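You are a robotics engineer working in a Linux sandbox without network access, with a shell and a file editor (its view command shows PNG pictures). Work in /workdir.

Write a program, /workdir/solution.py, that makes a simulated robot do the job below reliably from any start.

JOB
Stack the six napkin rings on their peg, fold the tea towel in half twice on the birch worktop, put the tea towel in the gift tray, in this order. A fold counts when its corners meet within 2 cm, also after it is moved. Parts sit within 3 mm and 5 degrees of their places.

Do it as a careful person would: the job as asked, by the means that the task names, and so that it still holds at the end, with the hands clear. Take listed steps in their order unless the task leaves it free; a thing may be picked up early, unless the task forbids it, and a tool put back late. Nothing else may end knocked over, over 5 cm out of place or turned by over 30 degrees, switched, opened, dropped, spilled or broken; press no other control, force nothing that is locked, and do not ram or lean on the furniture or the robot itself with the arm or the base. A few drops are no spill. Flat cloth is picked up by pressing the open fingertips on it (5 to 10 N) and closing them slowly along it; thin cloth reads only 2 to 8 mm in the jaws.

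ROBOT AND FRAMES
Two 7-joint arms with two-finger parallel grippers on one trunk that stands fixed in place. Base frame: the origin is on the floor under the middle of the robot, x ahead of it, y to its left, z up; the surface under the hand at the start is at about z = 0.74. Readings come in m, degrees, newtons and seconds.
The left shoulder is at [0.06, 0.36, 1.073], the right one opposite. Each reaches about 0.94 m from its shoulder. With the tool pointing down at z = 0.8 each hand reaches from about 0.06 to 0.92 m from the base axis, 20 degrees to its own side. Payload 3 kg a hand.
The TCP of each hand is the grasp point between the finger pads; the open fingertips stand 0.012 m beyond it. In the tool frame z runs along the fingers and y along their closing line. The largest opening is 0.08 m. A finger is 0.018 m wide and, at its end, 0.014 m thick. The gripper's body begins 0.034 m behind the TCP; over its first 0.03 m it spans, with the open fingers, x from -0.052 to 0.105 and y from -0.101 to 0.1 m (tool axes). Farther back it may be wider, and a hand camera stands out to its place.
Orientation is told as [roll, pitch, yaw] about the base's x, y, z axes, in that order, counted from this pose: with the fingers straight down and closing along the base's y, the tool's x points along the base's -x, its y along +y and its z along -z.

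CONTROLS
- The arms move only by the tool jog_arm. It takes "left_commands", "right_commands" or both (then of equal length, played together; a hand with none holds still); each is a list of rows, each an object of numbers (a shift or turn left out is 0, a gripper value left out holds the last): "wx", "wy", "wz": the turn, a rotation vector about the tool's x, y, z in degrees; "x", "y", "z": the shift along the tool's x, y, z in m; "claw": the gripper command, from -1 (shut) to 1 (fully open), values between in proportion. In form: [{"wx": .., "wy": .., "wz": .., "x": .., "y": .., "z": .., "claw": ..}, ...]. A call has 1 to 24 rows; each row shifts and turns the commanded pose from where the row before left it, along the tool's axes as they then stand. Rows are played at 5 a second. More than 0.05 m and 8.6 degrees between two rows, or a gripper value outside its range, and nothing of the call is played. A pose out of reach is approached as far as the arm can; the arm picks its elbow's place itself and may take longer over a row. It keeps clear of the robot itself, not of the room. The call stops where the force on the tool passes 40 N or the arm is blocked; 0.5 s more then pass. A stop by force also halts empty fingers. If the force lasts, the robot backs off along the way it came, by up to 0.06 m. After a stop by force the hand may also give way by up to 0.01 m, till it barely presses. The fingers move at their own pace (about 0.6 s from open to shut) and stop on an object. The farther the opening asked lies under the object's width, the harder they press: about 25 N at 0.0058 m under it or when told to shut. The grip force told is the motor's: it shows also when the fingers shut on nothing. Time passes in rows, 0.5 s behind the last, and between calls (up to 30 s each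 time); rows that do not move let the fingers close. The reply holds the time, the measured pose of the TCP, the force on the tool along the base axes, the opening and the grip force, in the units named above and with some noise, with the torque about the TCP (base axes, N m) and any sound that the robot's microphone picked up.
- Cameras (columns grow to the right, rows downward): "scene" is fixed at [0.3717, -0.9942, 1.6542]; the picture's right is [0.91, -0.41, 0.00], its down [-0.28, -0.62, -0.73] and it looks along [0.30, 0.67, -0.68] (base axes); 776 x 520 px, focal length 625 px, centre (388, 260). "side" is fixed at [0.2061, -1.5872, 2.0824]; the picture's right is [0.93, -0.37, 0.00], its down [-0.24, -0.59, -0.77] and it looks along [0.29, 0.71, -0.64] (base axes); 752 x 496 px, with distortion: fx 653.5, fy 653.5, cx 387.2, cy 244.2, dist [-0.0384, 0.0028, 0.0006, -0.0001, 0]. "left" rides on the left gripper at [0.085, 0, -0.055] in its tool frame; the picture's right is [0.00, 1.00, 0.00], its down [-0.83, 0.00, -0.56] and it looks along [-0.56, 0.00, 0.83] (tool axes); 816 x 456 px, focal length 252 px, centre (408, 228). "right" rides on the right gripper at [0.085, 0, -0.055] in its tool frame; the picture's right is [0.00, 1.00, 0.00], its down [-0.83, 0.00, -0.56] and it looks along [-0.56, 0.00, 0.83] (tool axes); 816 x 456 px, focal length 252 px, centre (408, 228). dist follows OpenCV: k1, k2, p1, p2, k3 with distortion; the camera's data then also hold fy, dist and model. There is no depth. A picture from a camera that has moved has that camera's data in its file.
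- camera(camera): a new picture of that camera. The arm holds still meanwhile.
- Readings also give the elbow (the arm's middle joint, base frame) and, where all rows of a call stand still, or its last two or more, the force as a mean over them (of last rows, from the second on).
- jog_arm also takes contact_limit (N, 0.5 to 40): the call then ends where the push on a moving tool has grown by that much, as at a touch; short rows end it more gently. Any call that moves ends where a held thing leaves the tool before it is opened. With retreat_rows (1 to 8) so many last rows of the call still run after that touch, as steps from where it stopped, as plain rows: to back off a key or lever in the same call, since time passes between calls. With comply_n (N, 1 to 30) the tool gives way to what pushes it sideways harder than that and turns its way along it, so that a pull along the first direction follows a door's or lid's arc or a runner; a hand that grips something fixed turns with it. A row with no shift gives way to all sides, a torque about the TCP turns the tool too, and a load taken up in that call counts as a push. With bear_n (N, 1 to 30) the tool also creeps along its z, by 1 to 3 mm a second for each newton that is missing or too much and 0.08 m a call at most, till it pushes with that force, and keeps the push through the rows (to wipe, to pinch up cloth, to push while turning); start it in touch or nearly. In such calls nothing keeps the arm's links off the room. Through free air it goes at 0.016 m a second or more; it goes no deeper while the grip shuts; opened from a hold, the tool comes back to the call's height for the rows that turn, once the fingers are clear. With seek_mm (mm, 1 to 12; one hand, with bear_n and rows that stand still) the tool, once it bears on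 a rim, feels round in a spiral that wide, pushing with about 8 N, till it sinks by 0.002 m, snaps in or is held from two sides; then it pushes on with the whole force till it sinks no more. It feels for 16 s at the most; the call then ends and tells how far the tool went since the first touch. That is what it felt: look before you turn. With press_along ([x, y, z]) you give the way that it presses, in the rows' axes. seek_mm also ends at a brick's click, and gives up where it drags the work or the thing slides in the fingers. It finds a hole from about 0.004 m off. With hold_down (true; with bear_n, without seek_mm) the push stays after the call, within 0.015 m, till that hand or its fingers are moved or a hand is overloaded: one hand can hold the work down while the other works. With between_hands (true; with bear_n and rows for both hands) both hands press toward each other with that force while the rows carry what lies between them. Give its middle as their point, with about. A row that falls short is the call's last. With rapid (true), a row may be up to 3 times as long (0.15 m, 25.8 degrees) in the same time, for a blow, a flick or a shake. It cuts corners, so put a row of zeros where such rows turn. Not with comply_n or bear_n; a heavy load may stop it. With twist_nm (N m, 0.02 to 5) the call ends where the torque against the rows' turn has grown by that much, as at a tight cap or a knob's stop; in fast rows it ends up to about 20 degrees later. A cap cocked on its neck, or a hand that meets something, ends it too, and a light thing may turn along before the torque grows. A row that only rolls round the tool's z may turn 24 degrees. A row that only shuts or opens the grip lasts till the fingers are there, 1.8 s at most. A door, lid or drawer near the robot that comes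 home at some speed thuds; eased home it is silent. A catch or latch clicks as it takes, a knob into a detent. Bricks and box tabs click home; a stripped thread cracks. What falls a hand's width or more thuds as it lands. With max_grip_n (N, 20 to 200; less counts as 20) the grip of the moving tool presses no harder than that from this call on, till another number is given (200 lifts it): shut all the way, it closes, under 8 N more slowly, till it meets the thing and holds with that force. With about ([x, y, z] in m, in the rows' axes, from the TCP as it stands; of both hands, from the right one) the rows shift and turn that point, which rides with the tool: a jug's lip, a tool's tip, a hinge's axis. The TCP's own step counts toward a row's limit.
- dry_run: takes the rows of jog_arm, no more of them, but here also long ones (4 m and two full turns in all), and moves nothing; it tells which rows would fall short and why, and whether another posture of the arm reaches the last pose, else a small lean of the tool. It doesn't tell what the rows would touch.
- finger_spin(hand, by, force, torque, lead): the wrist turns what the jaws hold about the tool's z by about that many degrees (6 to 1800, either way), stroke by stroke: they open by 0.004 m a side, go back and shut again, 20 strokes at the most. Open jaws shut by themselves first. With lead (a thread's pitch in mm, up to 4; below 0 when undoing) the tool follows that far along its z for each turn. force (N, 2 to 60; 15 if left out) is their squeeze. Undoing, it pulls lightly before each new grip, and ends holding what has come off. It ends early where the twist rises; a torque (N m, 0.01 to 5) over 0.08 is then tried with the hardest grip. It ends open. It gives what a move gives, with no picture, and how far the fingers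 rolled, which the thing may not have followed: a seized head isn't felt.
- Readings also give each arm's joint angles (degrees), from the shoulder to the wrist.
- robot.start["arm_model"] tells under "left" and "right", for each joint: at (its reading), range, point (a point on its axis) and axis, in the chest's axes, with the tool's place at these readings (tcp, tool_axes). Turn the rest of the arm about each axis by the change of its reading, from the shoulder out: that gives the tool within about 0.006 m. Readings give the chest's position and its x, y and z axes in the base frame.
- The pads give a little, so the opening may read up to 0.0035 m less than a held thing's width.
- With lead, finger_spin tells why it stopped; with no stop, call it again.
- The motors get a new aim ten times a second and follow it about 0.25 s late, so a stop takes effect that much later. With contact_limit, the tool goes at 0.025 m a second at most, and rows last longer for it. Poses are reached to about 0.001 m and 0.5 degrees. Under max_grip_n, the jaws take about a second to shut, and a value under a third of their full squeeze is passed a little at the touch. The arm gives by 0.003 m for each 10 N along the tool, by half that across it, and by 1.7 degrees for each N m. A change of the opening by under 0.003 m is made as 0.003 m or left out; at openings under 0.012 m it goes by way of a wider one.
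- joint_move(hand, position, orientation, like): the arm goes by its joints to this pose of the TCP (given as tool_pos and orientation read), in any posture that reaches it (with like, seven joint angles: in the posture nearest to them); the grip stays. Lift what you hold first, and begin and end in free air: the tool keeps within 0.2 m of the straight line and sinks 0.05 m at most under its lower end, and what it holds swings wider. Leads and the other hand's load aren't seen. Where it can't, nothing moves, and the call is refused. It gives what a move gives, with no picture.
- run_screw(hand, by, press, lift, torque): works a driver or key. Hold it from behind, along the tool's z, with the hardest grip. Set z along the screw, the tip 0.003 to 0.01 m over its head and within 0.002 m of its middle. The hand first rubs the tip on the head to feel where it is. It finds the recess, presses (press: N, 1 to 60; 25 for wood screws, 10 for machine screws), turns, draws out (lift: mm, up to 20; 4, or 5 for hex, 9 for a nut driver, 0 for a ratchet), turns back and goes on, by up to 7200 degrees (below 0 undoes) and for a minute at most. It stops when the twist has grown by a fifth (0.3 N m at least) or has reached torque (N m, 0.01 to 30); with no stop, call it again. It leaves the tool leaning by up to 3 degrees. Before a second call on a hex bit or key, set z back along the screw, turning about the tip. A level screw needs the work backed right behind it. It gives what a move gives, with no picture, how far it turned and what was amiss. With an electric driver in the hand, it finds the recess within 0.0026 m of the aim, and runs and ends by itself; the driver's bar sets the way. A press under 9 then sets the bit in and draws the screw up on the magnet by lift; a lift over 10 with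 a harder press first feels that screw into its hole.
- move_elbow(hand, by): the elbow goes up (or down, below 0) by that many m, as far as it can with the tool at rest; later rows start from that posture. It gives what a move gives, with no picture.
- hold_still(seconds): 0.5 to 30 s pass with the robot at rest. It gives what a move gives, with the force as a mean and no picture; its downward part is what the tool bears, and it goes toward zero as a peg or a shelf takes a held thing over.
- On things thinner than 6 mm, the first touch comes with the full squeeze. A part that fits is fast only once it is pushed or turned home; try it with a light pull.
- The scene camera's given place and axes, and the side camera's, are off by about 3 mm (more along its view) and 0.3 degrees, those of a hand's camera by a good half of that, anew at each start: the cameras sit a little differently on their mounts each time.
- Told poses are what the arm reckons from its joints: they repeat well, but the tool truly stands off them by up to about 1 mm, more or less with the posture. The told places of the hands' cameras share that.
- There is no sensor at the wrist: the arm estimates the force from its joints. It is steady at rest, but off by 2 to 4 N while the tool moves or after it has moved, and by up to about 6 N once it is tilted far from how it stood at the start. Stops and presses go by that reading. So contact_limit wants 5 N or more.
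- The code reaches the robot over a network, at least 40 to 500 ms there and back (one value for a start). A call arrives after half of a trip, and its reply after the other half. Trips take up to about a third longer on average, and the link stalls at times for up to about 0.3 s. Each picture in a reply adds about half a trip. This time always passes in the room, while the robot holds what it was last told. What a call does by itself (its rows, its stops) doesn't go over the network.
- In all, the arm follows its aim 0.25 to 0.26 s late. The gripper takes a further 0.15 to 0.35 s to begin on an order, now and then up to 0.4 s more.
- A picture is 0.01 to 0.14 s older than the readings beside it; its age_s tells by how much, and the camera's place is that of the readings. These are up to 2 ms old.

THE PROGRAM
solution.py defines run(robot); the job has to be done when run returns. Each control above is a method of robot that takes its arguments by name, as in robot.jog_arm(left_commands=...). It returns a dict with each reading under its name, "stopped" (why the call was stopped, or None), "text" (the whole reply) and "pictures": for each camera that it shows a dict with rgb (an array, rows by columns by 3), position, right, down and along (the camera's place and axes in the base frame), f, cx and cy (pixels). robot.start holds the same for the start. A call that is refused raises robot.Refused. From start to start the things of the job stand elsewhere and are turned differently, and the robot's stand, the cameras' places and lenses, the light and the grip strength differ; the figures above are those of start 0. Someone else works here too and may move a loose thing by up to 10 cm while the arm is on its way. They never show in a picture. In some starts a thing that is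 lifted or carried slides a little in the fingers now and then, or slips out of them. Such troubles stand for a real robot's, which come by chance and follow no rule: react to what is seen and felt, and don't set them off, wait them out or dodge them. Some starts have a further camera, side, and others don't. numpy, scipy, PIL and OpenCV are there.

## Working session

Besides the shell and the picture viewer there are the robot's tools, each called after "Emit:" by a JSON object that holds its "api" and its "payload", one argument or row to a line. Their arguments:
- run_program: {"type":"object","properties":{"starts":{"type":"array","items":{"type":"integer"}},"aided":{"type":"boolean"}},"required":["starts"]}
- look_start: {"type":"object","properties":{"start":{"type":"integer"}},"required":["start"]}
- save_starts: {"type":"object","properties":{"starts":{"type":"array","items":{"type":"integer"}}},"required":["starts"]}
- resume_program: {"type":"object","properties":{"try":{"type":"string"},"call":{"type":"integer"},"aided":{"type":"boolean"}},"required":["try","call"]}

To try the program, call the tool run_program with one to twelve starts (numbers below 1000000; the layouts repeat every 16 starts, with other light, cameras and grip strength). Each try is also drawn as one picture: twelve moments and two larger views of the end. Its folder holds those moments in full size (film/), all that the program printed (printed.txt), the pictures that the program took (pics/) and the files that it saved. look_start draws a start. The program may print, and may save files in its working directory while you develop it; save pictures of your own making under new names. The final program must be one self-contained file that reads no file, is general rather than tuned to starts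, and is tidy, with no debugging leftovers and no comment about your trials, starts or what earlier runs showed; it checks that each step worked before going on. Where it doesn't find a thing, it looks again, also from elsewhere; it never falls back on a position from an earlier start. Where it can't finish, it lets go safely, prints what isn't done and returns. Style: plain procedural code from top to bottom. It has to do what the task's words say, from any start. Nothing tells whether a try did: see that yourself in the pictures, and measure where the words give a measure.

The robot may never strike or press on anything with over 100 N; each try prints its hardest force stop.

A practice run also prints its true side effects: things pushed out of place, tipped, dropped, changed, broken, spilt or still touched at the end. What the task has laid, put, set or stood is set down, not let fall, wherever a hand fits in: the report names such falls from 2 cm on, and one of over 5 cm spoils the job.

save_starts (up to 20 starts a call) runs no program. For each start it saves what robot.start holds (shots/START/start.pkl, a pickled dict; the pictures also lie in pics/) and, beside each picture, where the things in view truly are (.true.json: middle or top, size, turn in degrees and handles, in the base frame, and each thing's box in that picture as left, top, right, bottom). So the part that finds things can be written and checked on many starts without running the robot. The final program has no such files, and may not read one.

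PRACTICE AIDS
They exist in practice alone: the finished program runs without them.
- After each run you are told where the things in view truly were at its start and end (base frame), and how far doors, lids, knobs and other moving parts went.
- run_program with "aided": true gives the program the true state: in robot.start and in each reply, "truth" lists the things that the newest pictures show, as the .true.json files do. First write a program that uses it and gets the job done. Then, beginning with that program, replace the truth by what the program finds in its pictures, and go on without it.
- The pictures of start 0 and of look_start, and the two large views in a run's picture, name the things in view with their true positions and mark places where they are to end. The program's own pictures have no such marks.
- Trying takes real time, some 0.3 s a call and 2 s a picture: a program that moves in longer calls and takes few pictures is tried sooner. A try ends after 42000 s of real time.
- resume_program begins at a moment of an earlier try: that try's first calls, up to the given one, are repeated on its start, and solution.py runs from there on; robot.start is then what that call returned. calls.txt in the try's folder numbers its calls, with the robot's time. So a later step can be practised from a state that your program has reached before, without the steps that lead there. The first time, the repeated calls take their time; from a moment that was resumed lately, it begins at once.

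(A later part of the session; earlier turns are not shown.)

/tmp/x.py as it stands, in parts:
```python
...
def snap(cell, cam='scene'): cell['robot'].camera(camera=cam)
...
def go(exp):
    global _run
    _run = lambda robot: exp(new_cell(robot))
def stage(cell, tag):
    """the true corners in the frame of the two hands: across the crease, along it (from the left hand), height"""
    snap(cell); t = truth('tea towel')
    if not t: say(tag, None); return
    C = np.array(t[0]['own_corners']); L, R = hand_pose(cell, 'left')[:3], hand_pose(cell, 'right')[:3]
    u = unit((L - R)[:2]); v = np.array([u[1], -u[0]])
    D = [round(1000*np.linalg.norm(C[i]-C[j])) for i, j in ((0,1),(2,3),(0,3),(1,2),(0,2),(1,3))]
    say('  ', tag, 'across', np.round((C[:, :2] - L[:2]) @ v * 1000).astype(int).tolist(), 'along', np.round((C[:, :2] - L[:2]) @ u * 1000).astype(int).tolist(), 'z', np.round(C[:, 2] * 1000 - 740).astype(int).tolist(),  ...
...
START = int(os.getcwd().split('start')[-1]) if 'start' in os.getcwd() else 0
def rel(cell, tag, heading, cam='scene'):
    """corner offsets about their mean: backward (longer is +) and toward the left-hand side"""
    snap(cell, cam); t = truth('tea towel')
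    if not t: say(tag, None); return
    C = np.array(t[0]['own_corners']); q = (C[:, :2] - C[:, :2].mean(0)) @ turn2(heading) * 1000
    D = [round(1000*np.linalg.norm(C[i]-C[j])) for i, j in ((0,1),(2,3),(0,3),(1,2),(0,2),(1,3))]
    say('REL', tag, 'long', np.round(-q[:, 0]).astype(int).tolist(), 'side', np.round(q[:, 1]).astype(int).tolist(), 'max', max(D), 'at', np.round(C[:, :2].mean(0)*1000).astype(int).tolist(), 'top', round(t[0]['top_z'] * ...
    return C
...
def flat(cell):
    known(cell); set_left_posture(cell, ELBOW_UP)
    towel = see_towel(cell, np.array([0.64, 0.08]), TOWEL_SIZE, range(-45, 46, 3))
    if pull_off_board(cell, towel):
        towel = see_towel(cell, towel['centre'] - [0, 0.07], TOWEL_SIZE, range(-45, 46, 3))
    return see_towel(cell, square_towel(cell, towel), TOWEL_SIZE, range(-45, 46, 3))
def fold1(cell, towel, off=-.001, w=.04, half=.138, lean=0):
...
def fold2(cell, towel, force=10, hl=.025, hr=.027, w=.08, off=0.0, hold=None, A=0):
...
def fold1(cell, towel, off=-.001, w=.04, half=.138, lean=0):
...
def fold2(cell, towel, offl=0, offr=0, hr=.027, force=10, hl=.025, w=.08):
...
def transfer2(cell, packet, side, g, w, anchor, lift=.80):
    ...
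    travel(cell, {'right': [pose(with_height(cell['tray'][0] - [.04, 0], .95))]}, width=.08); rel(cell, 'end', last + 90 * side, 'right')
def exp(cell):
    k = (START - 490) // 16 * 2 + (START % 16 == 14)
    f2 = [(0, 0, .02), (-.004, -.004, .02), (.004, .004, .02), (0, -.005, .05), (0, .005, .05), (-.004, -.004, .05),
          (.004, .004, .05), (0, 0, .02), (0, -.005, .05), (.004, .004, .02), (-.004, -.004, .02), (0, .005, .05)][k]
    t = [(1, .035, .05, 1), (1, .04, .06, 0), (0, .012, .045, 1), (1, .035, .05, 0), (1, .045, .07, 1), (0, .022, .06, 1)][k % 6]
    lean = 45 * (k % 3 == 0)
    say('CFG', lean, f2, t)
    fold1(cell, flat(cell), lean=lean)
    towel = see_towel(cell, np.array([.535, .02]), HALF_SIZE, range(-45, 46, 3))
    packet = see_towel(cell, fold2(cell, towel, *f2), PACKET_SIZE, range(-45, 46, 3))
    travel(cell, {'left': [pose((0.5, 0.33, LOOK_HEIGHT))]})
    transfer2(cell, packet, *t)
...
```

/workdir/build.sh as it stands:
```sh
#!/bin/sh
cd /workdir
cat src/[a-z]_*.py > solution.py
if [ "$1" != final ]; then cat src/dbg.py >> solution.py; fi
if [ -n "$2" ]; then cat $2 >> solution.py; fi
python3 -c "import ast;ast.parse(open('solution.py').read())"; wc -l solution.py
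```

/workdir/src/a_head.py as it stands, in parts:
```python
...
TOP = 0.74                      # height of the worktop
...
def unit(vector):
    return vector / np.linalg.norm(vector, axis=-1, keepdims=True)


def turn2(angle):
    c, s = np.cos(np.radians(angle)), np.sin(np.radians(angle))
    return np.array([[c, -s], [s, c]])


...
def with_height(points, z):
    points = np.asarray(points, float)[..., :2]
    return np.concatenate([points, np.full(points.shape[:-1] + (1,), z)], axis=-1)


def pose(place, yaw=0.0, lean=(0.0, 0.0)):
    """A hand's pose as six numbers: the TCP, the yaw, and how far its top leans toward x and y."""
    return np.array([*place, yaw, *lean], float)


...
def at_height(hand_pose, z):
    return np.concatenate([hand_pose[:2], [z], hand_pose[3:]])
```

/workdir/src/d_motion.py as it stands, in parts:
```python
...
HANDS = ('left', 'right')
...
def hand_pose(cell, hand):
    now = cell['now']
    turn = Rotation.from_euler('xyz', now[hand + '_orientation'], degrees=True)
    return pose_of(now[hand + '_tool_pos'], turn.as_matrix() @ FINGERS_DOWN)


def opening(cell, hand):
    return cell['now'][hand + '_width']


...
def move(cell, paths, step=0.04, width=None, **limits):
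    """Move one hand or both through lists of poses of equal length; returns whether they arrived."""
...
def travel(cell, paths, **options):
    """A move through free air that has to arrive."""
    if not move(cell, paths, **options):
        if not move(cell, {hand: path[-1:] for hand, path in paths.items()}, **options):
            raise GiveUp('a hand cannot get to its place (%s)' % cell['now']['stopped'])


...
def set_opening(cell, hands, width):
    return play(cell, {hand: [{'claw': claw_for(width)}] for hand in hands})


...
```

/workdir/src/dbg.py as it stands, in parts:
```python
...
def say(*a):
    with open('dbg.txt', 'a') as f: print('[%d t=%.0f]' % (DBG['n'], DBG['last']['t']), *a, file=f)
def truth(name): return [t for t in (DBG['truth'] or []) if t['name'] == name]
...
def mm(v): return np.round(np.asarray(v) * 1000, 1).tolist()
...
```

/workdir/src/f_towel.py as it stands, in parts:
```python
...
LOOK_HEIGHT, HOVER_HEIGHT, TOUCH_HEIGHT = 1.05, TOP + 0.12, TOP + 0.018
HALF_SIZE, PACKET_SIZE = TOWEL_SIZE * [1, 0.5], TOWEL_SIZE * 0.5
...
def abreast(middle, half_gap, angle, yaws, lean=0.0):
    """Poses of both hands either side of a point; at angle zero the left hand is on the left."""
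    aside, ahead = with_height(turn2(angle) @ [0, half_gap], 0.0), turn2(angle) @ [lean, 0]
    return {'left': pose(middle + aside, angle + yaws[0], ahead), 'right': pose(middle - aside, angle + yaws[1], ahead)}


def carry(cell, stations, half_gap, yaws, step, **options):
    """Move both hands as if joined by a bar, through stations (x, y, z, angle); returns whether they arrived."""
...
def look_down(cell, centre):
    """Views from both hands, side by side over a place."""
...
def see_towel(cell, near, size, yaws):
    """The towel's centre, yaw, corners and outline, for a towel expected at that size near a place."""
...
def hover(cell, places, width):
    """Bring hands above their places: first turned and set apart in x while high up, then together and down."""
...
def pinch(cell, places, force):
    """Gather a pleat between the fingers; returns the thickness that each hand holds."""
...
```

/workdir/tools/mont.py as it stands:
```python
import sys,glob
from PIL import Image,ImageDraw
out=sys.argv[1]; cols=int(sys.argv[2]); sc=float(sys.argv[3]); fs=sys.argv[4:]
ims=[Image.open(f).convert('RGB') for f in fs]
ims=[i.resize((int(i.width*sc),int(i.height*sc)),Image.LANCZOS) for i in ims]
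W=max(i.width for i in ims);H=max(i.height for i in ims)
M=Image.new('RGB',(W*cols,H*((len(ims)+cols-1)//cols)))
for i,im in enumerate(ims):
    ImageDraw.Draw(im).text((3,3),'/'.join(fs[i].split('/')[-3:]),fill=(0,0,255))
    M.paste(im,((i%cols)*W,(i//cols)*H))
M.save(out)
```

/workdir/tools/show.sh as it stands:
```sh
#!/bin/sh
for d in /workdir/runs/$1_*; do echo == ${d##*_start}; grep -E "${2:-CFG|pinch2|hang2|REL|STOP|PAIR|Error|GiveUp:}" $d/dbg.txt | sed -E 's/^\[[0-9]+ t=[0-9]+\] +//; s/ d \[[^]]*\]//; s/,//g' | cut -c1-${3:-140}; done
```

View /workdir/view/a.png

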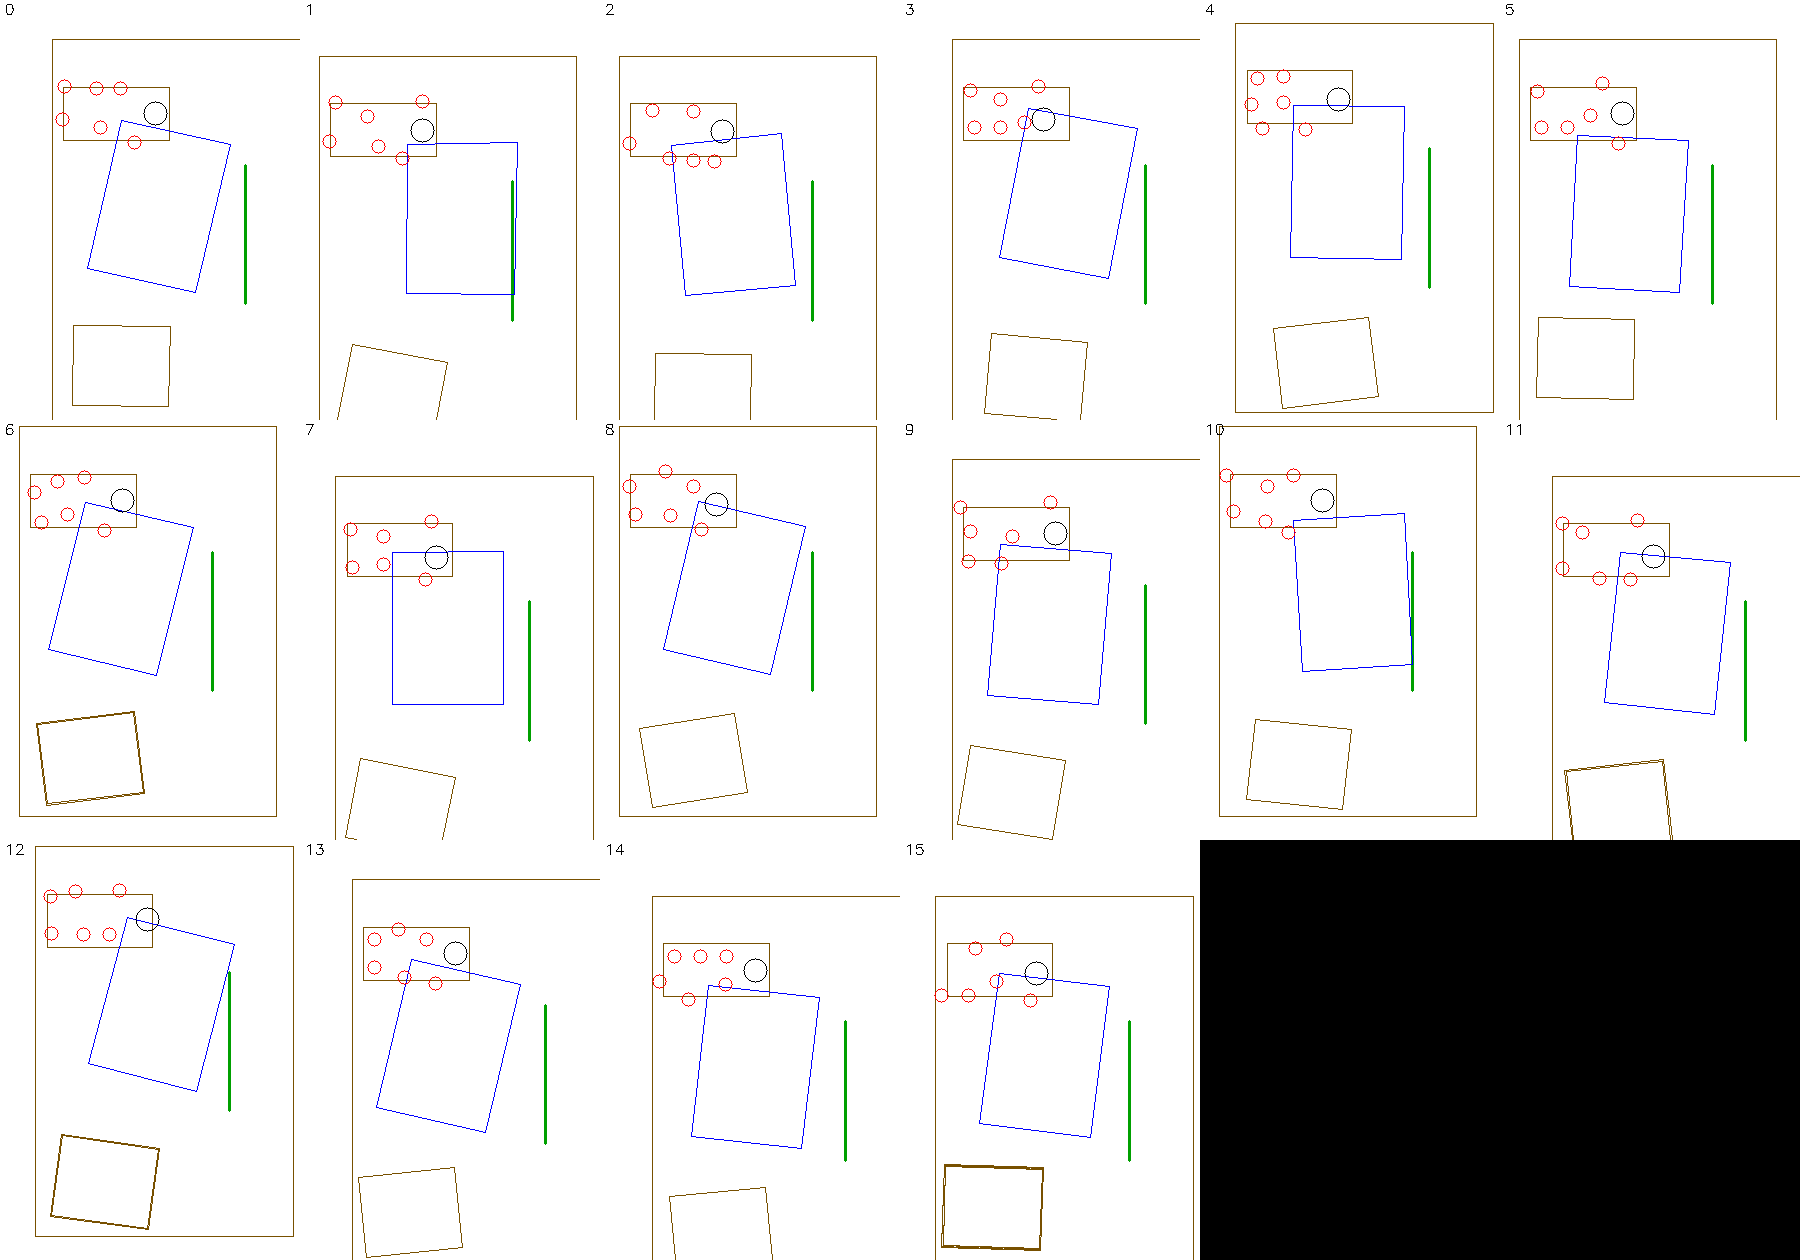

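```bash
cd /workdir; tools/show.sh 024 "CFG|pinch2|hang2|REL free|REL end|PAIR fold1" 130
```

```text
== 490
CFG 45 (0 0 0.02) (1 0.035 0.05 1)
PAIR fold1 c0-c3 [1.0 1.0] c1-c2 [1.0 -1.0] c3 [709.0 130.0] top 16
pinch2 across [132 -132 -136 134] along [21 19 18 18] z [3 3 1 1] w [8.3 8.1]
hang2 across [8 -6 -4 0] along [15 21 21 10] z [33 41 33 29] w [7.7 6.6]
REL free long [-5 -2 3 5] side [-3 6 5 -8] max 16 at [548 125] top 25 w [34.7 34.7]
REL end long [32 -16 -41 25] side [23 -49 6 19] max 88 at [419 -189] top 46 w [79.7 79.9]
== 494
CFG 0 (-0.004 -0.004 0.02) (1 0.04 0.06 0)
PAIR fold1 c0-c3 [1.0 7.0] c1-c2 [1.0 5.0] c3 [705.0 129.0] top 14
pinch2 across [135 -128 -133 137] along [23 26 20 15] z [3 1 1 1] w [6.8 4.1]
hang2 across [2 -12 -9 -7] along [19 30 19 10] z [33 47 34 29] w [6.5 4.1]
REL free long [-5 -6 4 6] side [-2 11 1 -11] max 25 at [547 130] top 21 w [35.4 35.4]
REL end long [-5 -1 2 3] side [3 7 1 -11] max 19 at [470 -398] top 35 w [79.9 79.9]
== 506
CFG 0 (0.004 0.004 0.02) (0 0.012 0.045 1)
PAIR fold1 c0-c3 [0.0 7.0] c1-c2 [1.0 4.0] c3 [705.0 130.0] top 14
pinch2 across [124 -137 -141 125] along [26 21 14 19] z [3 1 1 1] w [6.7 5.9]
hang2 across [5 -12 -9 -4] along [28 19 11 17] z [51 30 19 45] w [6.1 5.8]
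REL free long [-21 11 19 -10] side [11 -1 -9 -2] max 45 at [546 128] top 21 w [35.3 34.7]
REL end long [-13 2 20 -9] side [-9 7 -2 4] max 34 at [617 -284] top 32 w [79.7 79.7]
== 510
CFG 45 (0 -0.005 0.05) (1 0.035 0.05 0)
PAIR fold1 c0-c3 [3.0 2.0] c1-c2 [4.0 4.0] c3 [706.0 130.0] top 14
pinch2 across [131 -131 -136 131] along [33 22 18 31] z [3 2 1 1] w [6.8 6.2]
hang2 across [5 -5 -4 -2] along [34 22 17 27] z [38 44 32 30] w [3.7 3.2]
REL free long [-9 -1 7 3] side [9 -4 -8 3] max 24 at [550 134] top 30 w [34.7 35.2]
REL end long [-46 36 35 -26] side [50 -49 -37 37] max 130 at [534 -341] top 49 w [79.6 80.0]
== 522
CFG 0 (0 0.005 0.05) (1 0.045 0.07 1)
PAIR fold1 c0-c3 [1.0 7.0] c1-c2 [1.0 5.0] c3 [705.0 128.0] top 14
pinch2 across [138 -136 -141 150] along [25 29 23 16] z [3 1 1 1] w [5.3 7.0]
hang2 across [16 -8 -7 -1] along [29 21 11 13] z [37 31 19 15] w [3.8 2.9]
REL free long [-21 1 10 9] side [11 3 -7 -6] max 36 at [538 128] top 27 w [34.8 35.0]
REL end long [-19 3 8 8] side [16 -3 -7 -5] max 36 at [408 -242] top 41 w [79.9 79.4]
== 526
CFG 0 (-0.004 -0.004 0.05) (0 0.022 0.06 1)
PAIR fold1 c0-c3 [1.0 41.0] c1-c2 [1.0 40.0] c3 [706.0 113.0] top 15
pinch2 across [134 -129 -137 136] along [31 25 -19 -9] z [1 1 1 1] w [7.2 4.6]
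hang2 across [-2 -12 0 -1] along [28 20 -19 -12] z [35 43 32 29] w [6.8 4.2]
REL free long [-8 -4 6 6] side [26 16 -25 -19] max 53 at [546 134] top 33 w [35.0 35.3]
REL end long [8 -20 -1 13] side [30 12 -25 -16] max 56 at [658 -370] top 29 w [79.4 80.2]
== 538
CFG 45 (0.004 0.004 0.05) (1 0.035 0.05 1)
PAIR fold1 c0-c3 [1.0 0.0] c1-c2 [2.0 -2.0] c3 [706.0 131.0] top 14
pinch2 across [128 -137 -144 131] along [27 23 23 26] z [3 3 1 1] w [5.3 4.2]
hang2 across [23 -5 -3 13] along [24 20 20 19] z [43 31 21 35] w [4.6 3.8]
REL free long [-17 5 14 -3] side [3 3 2 -7] max 31 at [541 127] top 22 w [35.0 35.0]
REL end long [-67 53 54 -41] side [41 -40 -32 31] max 145 at [479 -197] top 38 w [80.2 80.2]
== 542
CFG 0 (0 0 0.02) (1 0.04 0.06 0)
PAIR fold1 c0-c3 [1.0 8.0] c1-c2 [1.0 6.0] c3 [707.0 127.0] top 14
pinch2 across [122 -138 -144 125] along [28 19 11 19] z [3 1 1 1] w [4.1 7.2]
hang2 across [11 -12 0 -1] along [28 19 7 17] z [49 32 18 43] w [4.1 7.0]
REL free long [-22 11 20 -10] side [12 -1 -11 1] max 49 at [550 129] top 27 w [35.0 35.0]
REL end long [-21 10 21 -10] side [1 0 -3 1] max 43 at [500 -392] top 34 w [79.7 79.7]
== 554
CFG 0 (0 -0.005 0.05) (0 0.012 0.045 1)
PAIR fold1 c0-c3 [0.0 8.0] c1-c2 [0.0 6.0] c3 [704.0 128.0] top 14
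pinch2 across [136 -131 -132 135] along [30 23 19 23] z [3 2 1 1] w [6.0 7.5]
hang2 across [16 -11 -9 1] along [32 21 21 22] z [38 44 34 31] w [3.9 7.2]
REL free long [-11 1 8 2] side [10 -4 -4 -3] max 24 at [553 141] top 23 w [35.1 35.1]
REL end long [2 -8 2 4] side [9 0 -5 -5] max 15 at [611 -270] top 32 w [80.1 80.1]
== 558
CFG 45 (0.004 0.004 0.02) (1 0.035 0.05 0)
PAIR fold1 c0-c3 [1.0 1.0] c1-c2 [3.0 2.0] c3 [706.0 129.0] top 14
pinch2 across [125 -136 -140 127] along [26 22 18 24] z [3 2 1 1] w [7.4 7.0]
hang2 across [2 -12 -11 -6] along [28 16 12 21] z [49 30 18 43] w [6.9 5.2]
REL free long [-21 10 19 -9] side [8 -2 -8 1] max 43 at [546 125] top 22 w [34.8 35.4]
REL end long [-1 0 14 -14] side [24 -50 -3 28] max 80 at [473 -359] top 50 w [80.0 79.7]
== 570
CFG 0 (-0.004 -0.004 0.02) (1 0.045 0.07 1)
PAIR fold1 c0-c3 [1.0 8.0] c1-c2 [0.0 6.0] c3 [704.0 128.0] top 14
pinch2 across [134 -128 -133 136] along [28 27 19 19] z [3 1 1 1] w [7.2 5.5]
hang2 across [7 -7 -5 -1] along [28 26 17 16] z [34 45 32 28] w [7.0 3.4]
REL free long [-6 -5 6 7] side [6 5 -4 -6] max 18 at [548 132] top 21 w [35.0 35.3]
REL end long [-12 -4 8 8] side [4 -5 -1 3] max 34 at [447 -226] top 52 w [79.7 79.7]
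== 574
CFG 0 (0 0.005 0.05) (0 0.022 0.06 1)
PAIR fold1 c0-c3 [1.0 7.0] c1-c2 [1.0 6.0] c3 [706.0 127.0] top 14
pinch2 across [131 -132 -134 132] along [25 31 26 18] z [3 3 1 1] w [11.0 3.3]
hang2 across [5 -3 -4 0] along [17 18 9 8] z [37 31 26 33] w [8.6 3.1]
REL free long [-11 8 7 -3] side [3 4 1 -9] max 19 at [546 126] top 34 w [34.5 35.2]
REL end long [-1 -4 2 3] side [4 3 -2 -5] max 12 at [667 -382] top 28 w [79.9 79.6]
```

```bash
cd /workdir; for s in 506 526 554 574; do echo == $s; grep -E "CFG|REL|front|STOP" runs/024_start$s/dbg.txt | sed -E 's/^\[[0-9]+ t=[0-9]+\] +//; s/,//g' | cut -c1-130; done; tools/show.sh 023 "CFG|REL free|REL gr|REL end" 120; ls runs/024_start574/pics | tr '\n' ' '
```

```text
== 506
CFG 0 (0.004 0.004 0.02) (0 0.012 0.045 1)
REL free long [-21 11 19 -10] side [11 -1 -9 -2] max 45 at [546 128] top 21 w [35.3 34.7]
front 0.0972 back 0.0985 heading 1
REL slid long [-21 11 19 -9] side [10 0 -8 -1] max 44 at [652 -13] top 21 w [79.7 44.6]
REL gripped long [-21 10 20 -9] side [10 0 -8 -2] max 44 at [653 -14] top 21 w [79.7 10.1]
REL in long [-13 1 19 -8] side [-9 7 -2 4] max 33 at [617 -284] top 33 w [79.7 9.5]
REL end long [-13 2 20 -9] side [-9 7 -2 4] max 34 at [617 -284] top 32 w [79.7 79.7]
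== 526
CFG 0 (-0.004 -0.004 0.05) (0 0.022 0.06 1)
REL free long [-8 -4 6 6] side [26 16 -25 -19] max 53 at [546 134] top 33 w [35.0 35.3]
front 0.0875 back 0.0968 heading -2
REL slid long [-7 -3 5 6] side [27 16 -25 -18] max 54 at [637 -119] top 33 w [79.4 59.7]
REL gripped long [-7 -4 5 5] side [28 17 -26 -19] max 55 at [637 -119] top 33 w [79.4 11.0]
REL in long [8 -20 -1 13] side [30 11 -25 -16] max 56 at [658 -370] top 33 w [79.4 10.6]
REL end long [8 -20 -1 13] side [30 12 -25 -16] max 56 at [658 -370] top 29 w [79.4 80.2]
== 554
CFG 0 (0 -0.005 0.05) (0 0.012 0.045 1)
REL free long [-11 1 8 2] side [10 -4 -4 -3] max 24 at [553 141] top 23 w [35.1 35.1]
front 0.0934 back 0.0948 heading -2
REL slid long [-10 1 8 2] side [11 -3 -4 -3] max 23 at [653 -8] top 23 w [80.1 44.4]
REL gripped long [-8 -2 7 3] side [10 -3 -4 -3] max 22 at [652 -10] top 30 w [80.1 5.4]
REL in long [2 -9 3 5] side [9 0 -5 -5] max 15 at [611 -270] top 34 w [80.1 3.0]
REL end long [2 -8 2 4] side [9 0 -5 -5] max 15 at [611 -270] top 32 w [80.1 80.1]
== 574
CFG 0 (0 0.005 0.05) (0 0.022 0.06 1)
REL free long [-11 8 7 -3] side [3 4 1 -9] max 19 at [546 126] top 34 w [34.5 35.2]
front 0.0935 back 0.0922 heading 0
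REL slid long [-12 8 7 -3] side [3 4 1 -9] max 20 at [644 -126] top 36 w [79.9 59.8]
REL gripped long [-12 6 8 -2] side [3 5 1 -9] max 19 at [647 -130] top 36 w [79.9 3.3]
REL in long [-1 -4 2 3] side [4 3 -2 -5] max 12 at [667 -382] top 36 w [79.9 3.3]
REL end long [-1 -4 2 3] side [4 3 -2 -5] max 12 at [667 -382] top 28 w [79.9 79.6]
== 394
CFG 0 {}
== 398
CFG 1 {}
REL free long [-6 -2 3 6] side [1 6 0 -7] max 15 at [552 118] top 27 w [34.5 34.8]
REL gripped long [-3 -7 4 7] side [1 8 -1 -9] max 22 at [658 50] top 33 w [79.8 4.3]
REL end long [3 -12 2 7] side [-17 13 5 -1] max 35 at [647 -382] top 31 w [79.8 80.0]
== 410
CFG 2 {'w': 0.068}
== 414
CFG 3 {'w': 0.068}
REL free long [-17 5 15 -3] side [5 3 -4 -5] max 33 at [539 151] top 21 w [35.5 35.5]
== 426
CFG 0 {'hr': 0.06}
== 430
CFG 1 {'hr': 0.06}
REL free long [-6 -4 4 7] side [-4 11 6 -14] max 27 at [548 124] top 22 w [34.6 34.7]
REL gripped long [-7 -3 5 5] side [-3 12 6 -14] max 28 at [656 51] top 28 w [80.0 10.7]
REL end long [3 -10 2 6] side [-4 10 6 -13] max 29 at [675 -399] top 32 w [80.0 80.0]
== 442
CFG 2 {'hr': 0.01}
== 446
CFG 3 {'hr': 0.01}
REL free long [-10 -2 6 7] side [4 10 -5 -9] max 21 at [549 147] top 25 w [34.9 34.9]
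== 458
CFG 0 {'hold': 0.024}
== 462
CFG 1 {'hold': 0.024}
REL free long [-141 139 140 -140] side [1 6 0 -7] max 281 at [538 126] top 41 w [34.7 34.7]
REL gripped long [-140 137 139 -137] side [79 -77 -78 75] max 319 at [565 46] top 39 w [79.9 4.4]
REL end long [-162 75 142 -55] side [14 -37 -78 101] max 318 at [604 -294] top 38 w [79.9 79.9]
== 474
CFG 2 {'w': 0.04 'off': -0.013 'force': 11}
== 478
CFG 3 {'w': 0.04 'off': -0.013 'force': 11}
REL free long [-3 -25 89 -62] side [67 71 -88 -51] max 196 at [520 82] top 35 w [35.2 34.9]
000_left.json 000_left.png 000_right.json 000_right.png 000_scene.json 000_scene.png 000_side.json 000_side.png 001_scene.json 001_scene.png 005_left.json 005_left.png 006_right.json 006_right.png 009_left.json 009_left.png 010_right.json 010_right.png 020_left.json 020_left.png 021_right.json 021_right.png 032_left.json 032_left.png 033_right.json 033_right.png 045_scene.json 045_scene.png 051_scene.json 051_scene.png 054_left.json 054_left.png 056_right.json 056_right.png 063_scene.json 063_scene.png 064_left.json 064_left.png 065_right.json 065_right.png 070_scene.json 070_scene.png 071_left.json 071_left.png 074_left.json 074_left.png 077_scene.json 077_scene.png 080_left.json 080_left.png 081_right.json 081_right.png 095_scene.json 095_scene.png 098_scene.json 098_scene.png 099_right.json 099_right.png 103_scene.json 103_scene.png 107_right.json 107_right.png 
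```

```bash
cd /workdir; python3 tools/mont.py view/a.png 2 1.0 runs/024_start490/pics/0{6,7}*_left.png runs/024_start490/pics/08*_left.png runs/024_start490/pics/06*_right.png; ls runs/024_start490/pics/*png | tr '\n' ' ' | sed 's#runs/024_start490/pics/##g'
```

```text
000_left.png 000_right.png 000_scene.png 000_side.png 001_scene.png 005_left.png 006_right.png 009_left.png 010_right.png 020_left.png 021_right.png 032_left.png 033_right.png 044_scene.png 050_scene.png 053_left.png 054_right.png 062_scene.png 063_left.png 064_right.png 069_scene.png 070_left.png 073_left.png 076_scene.png 080_left.png 081_right.png 088_scene.png 090_scene.png 091_right.png 095_scene.png 100_right.png 
```

View /workdir/view/a.png

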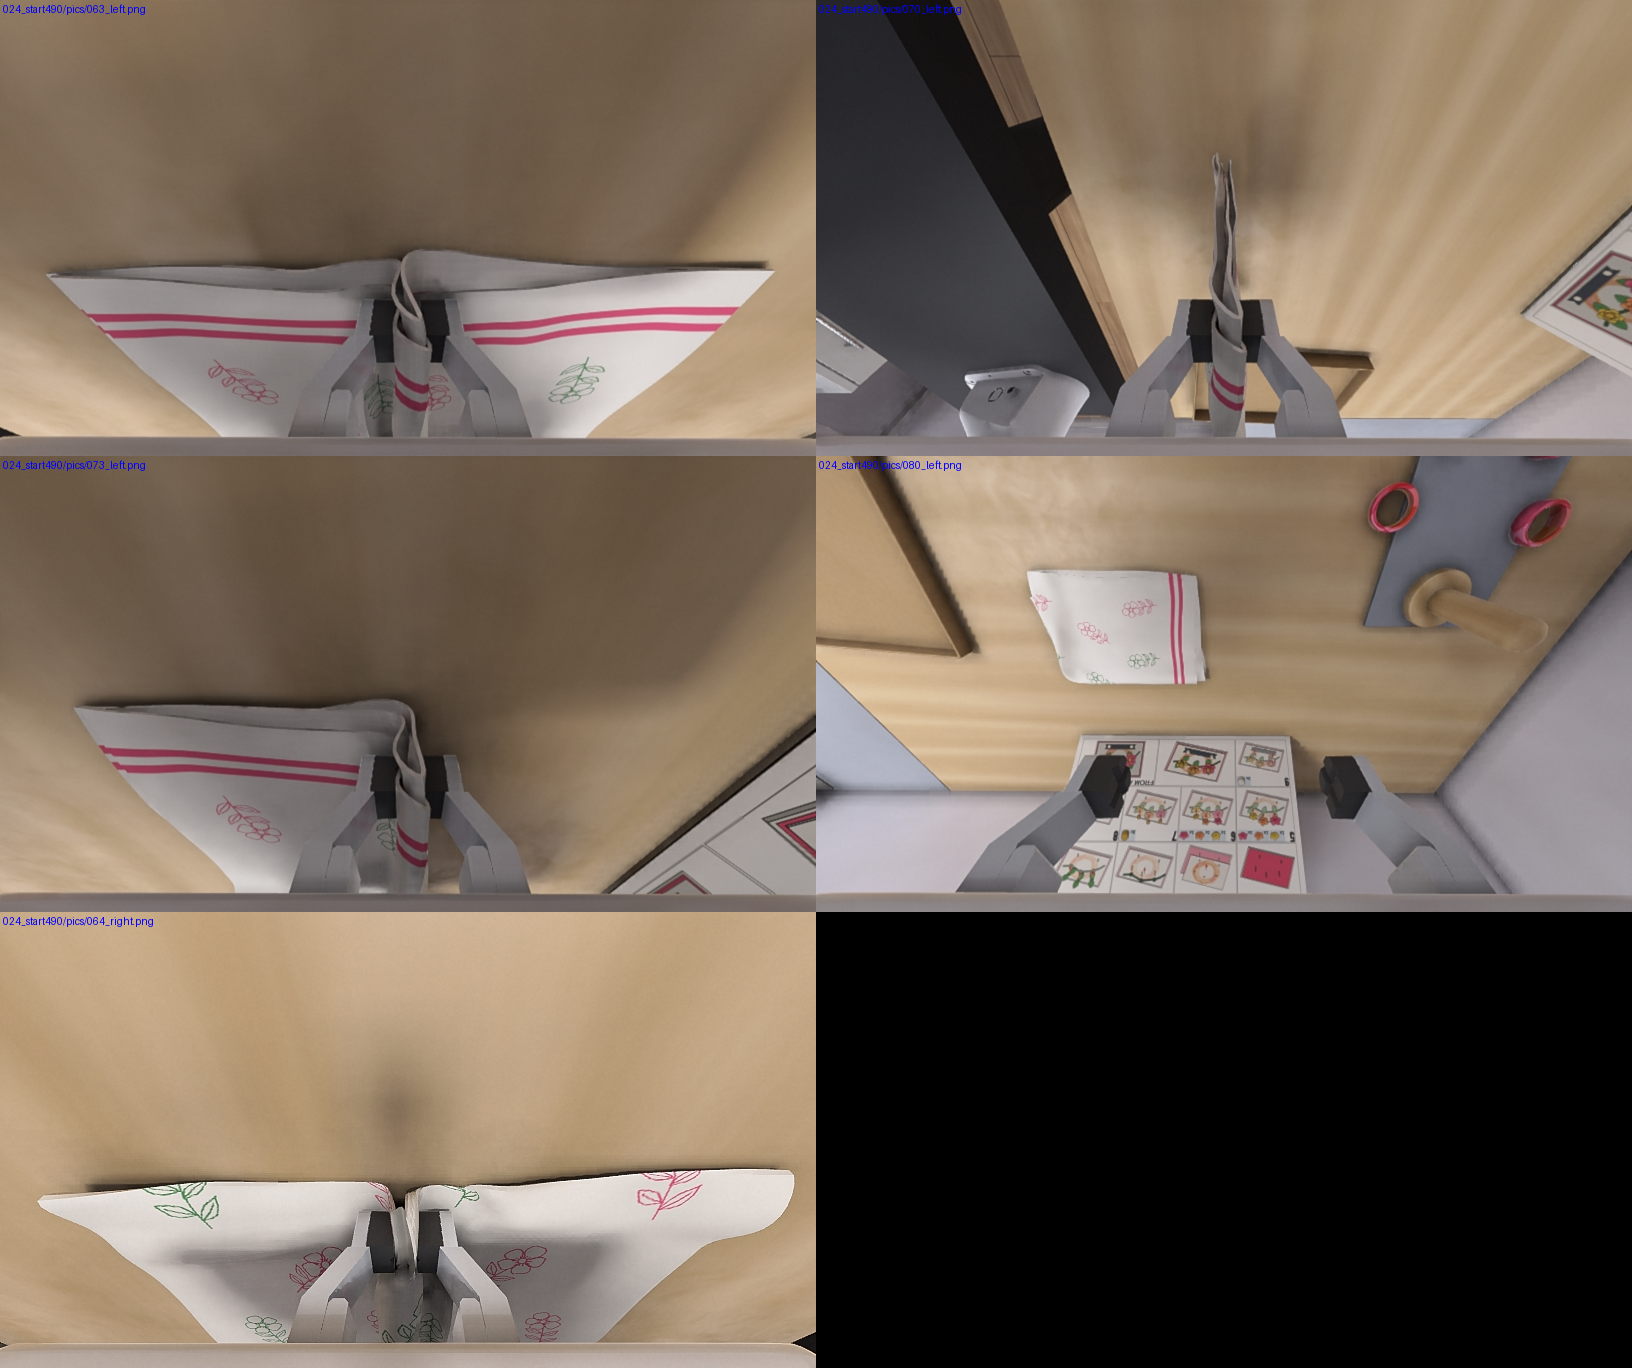

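```bash
cd /workdir; python3 - <<'E'
s=open('exp/x8.py').read()
s=s[:s.index('def exp(cell)')]
open('exp/k2.py','w').write(s)
E
cat > exp/x9.py <<'E'
def corners_txt(cell, tag, heading):
    snap(cell); t = truth('tea towel')
    if not t: return
    C = np.array(t[0]['own_corners']); q = (C[:, :2] - hand_pose(cell, 'right')[:2]) @ turn2(heading) * 1000
    say('  ', tag, 'across', np.round(q[:, 0]).astype(int).tolist(), 'along', np.round(q[:, 1]).astype(int).tolist(), 'z', np.round(C[:, 2] * 1000 - 740).astype(int).tolist(), 'w', mm(opening(cell, 'right')))
def one_fold(cell, middle, angle, end, A, length, w, force):
    """the right hand alone; angle is the direction across the crease"""
    travel(cell, {'left': [pose((0.45, 0.33, LOOK_HEIGHT))]})
    place = {'right': pose(with_height(middle, TOP), angle + 90)}
    hover(cell, place, w); pinch(cell, place, force); corners_txt(cell, 'pinch2', angle)
    top = TOP + length + .025; d = turn2(A)[:, 0]
    def st(back, z): return pose((*(end - back * d), z), A + 90)
    move(cell, {'right': [at_height(place['right'], top)]}, step=.015)
    move(cell, {'right': [st(length * 1.25 + .03, top)]}, step=.013)
    cell['now'] = cell['robot'].hold_still(seconds=1.0); corners_txt(cell, 'hang2', A); snap(cell, 'left')
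    move(cell, {'right': [st(length * .85, TOP + length * .85), st(.04, .80), st(0, .765)]}, step=.016)
    set_opening(cell, ['right'], .035)
    move(cell, {'right': [st(-.035, .77), st(-.035, .8)]}, step=.015); rel(cell, 'free', A)
    return end - length * .42 * d
def long_fold(cell, towel, w, off, half=.15):
    C = towel['corners']; Y = (90., -90.)
    across = unit(C[2] + C[1] - C[3] - C[0]); angle = np.degrees(np.arctan2(*across[::-1]))
    middle = C.mean(0) + off * across
    places = abreast(with_height(middle, TOP), half, angle, Y)
    hover(cell, places, w); pinch(cell, places, 8); stage(cell, 'pinch1')
    end = np.array([0.66, middle[1]])
    def st(back, z): return (end[0] - back, end[1], z, 0)
    carry(cell, [(*middle, TOP + .014, angle), (*middle, .93, angle)], half, Y, .015)
    carry(cell, [(*middle, .93, angle), st(.25, .93)], half, Y, .013)
    cell['now'] = cell['robot'].hold_still(seconds=1.0); stage(cell, 'hang1')
    carry(cell, [st(.25, .93), st(.15, .88), st(.04, .80), st(0, .765)], half, Y, .016)
    set_opening(cell, HANDS, 0.035)
    carry(cell, [st(0, .765), st(-.035, .77), st(-.035, .8)], half, Y, .015); stage(cell, 'PAIR')
    return end - [.07, 0]
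def exp(cell):
    k = (START - 586) // 16 * 2 + (START % 16 == 14); mode = 'ABC'[k % 3]; j = k // 3
    t = [(0, .002, .04, 1), (0, .005, .045, 1), (0, 0.0, .035, 1), (0, .008, .04, 1)][j]
    say('CFG', mode, j, t)
    towel = flat(cell)
    if mode == 'C':
        near = long_fold(cell, towel, (.08, .06)[j % 2], 0.0)
        towel = see_towel(cell, near, np.array([.168, .46]), range(-45, 46, 3)); C = towel['corners']
        d = unit(C[0] - C[3]); angle = np.degrees(np.arctan2(*d[::-1]))
        one_fold(cell, (C[0] + C[3]) / 2 + turn2(angle) @ [0, .082], angle, np.array([.56, -.075]), -90, .22, (.05, .07)[j // 2], 10)
        look_down(cell, np.array([.56, .03])); return
    fold1(cell, towel, lean=45)
    towel = see_towel(cell, np.array([.535, .02]), HALF_SIZE, range(-45, 46, 3))
    if mode == 'A': near = fold2(cell, towel, -.003, -.003, .027)
    else:
        C = towel['corners']; angle = np.degrees(np.arctan2(*(C[2] - C[3])[::-1]))
        middle = (C[2] + C[3]) / 2 + turn2(angle) @ [-.003, -.112]
        near = one_fold(cell, middle, angle, np.array([.68, middle[1]]), 0, .165, .08, 10)
    packet = see_towel(cell, near, PACKET_SIZE, range(-45, 46, 3))
    travel(cell, {'left': [pose((0.5, 0.33, LOOK_HEIGHT))]})
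    transfer2(cell, packet, *t)
go(exp)
E
cat exp/h.py exp/k.py exp/k2.py exp/x9.py > /tmp/x.py; ./build.sh dbg /tmp/x.py
```

```text
1339 solution.py
```

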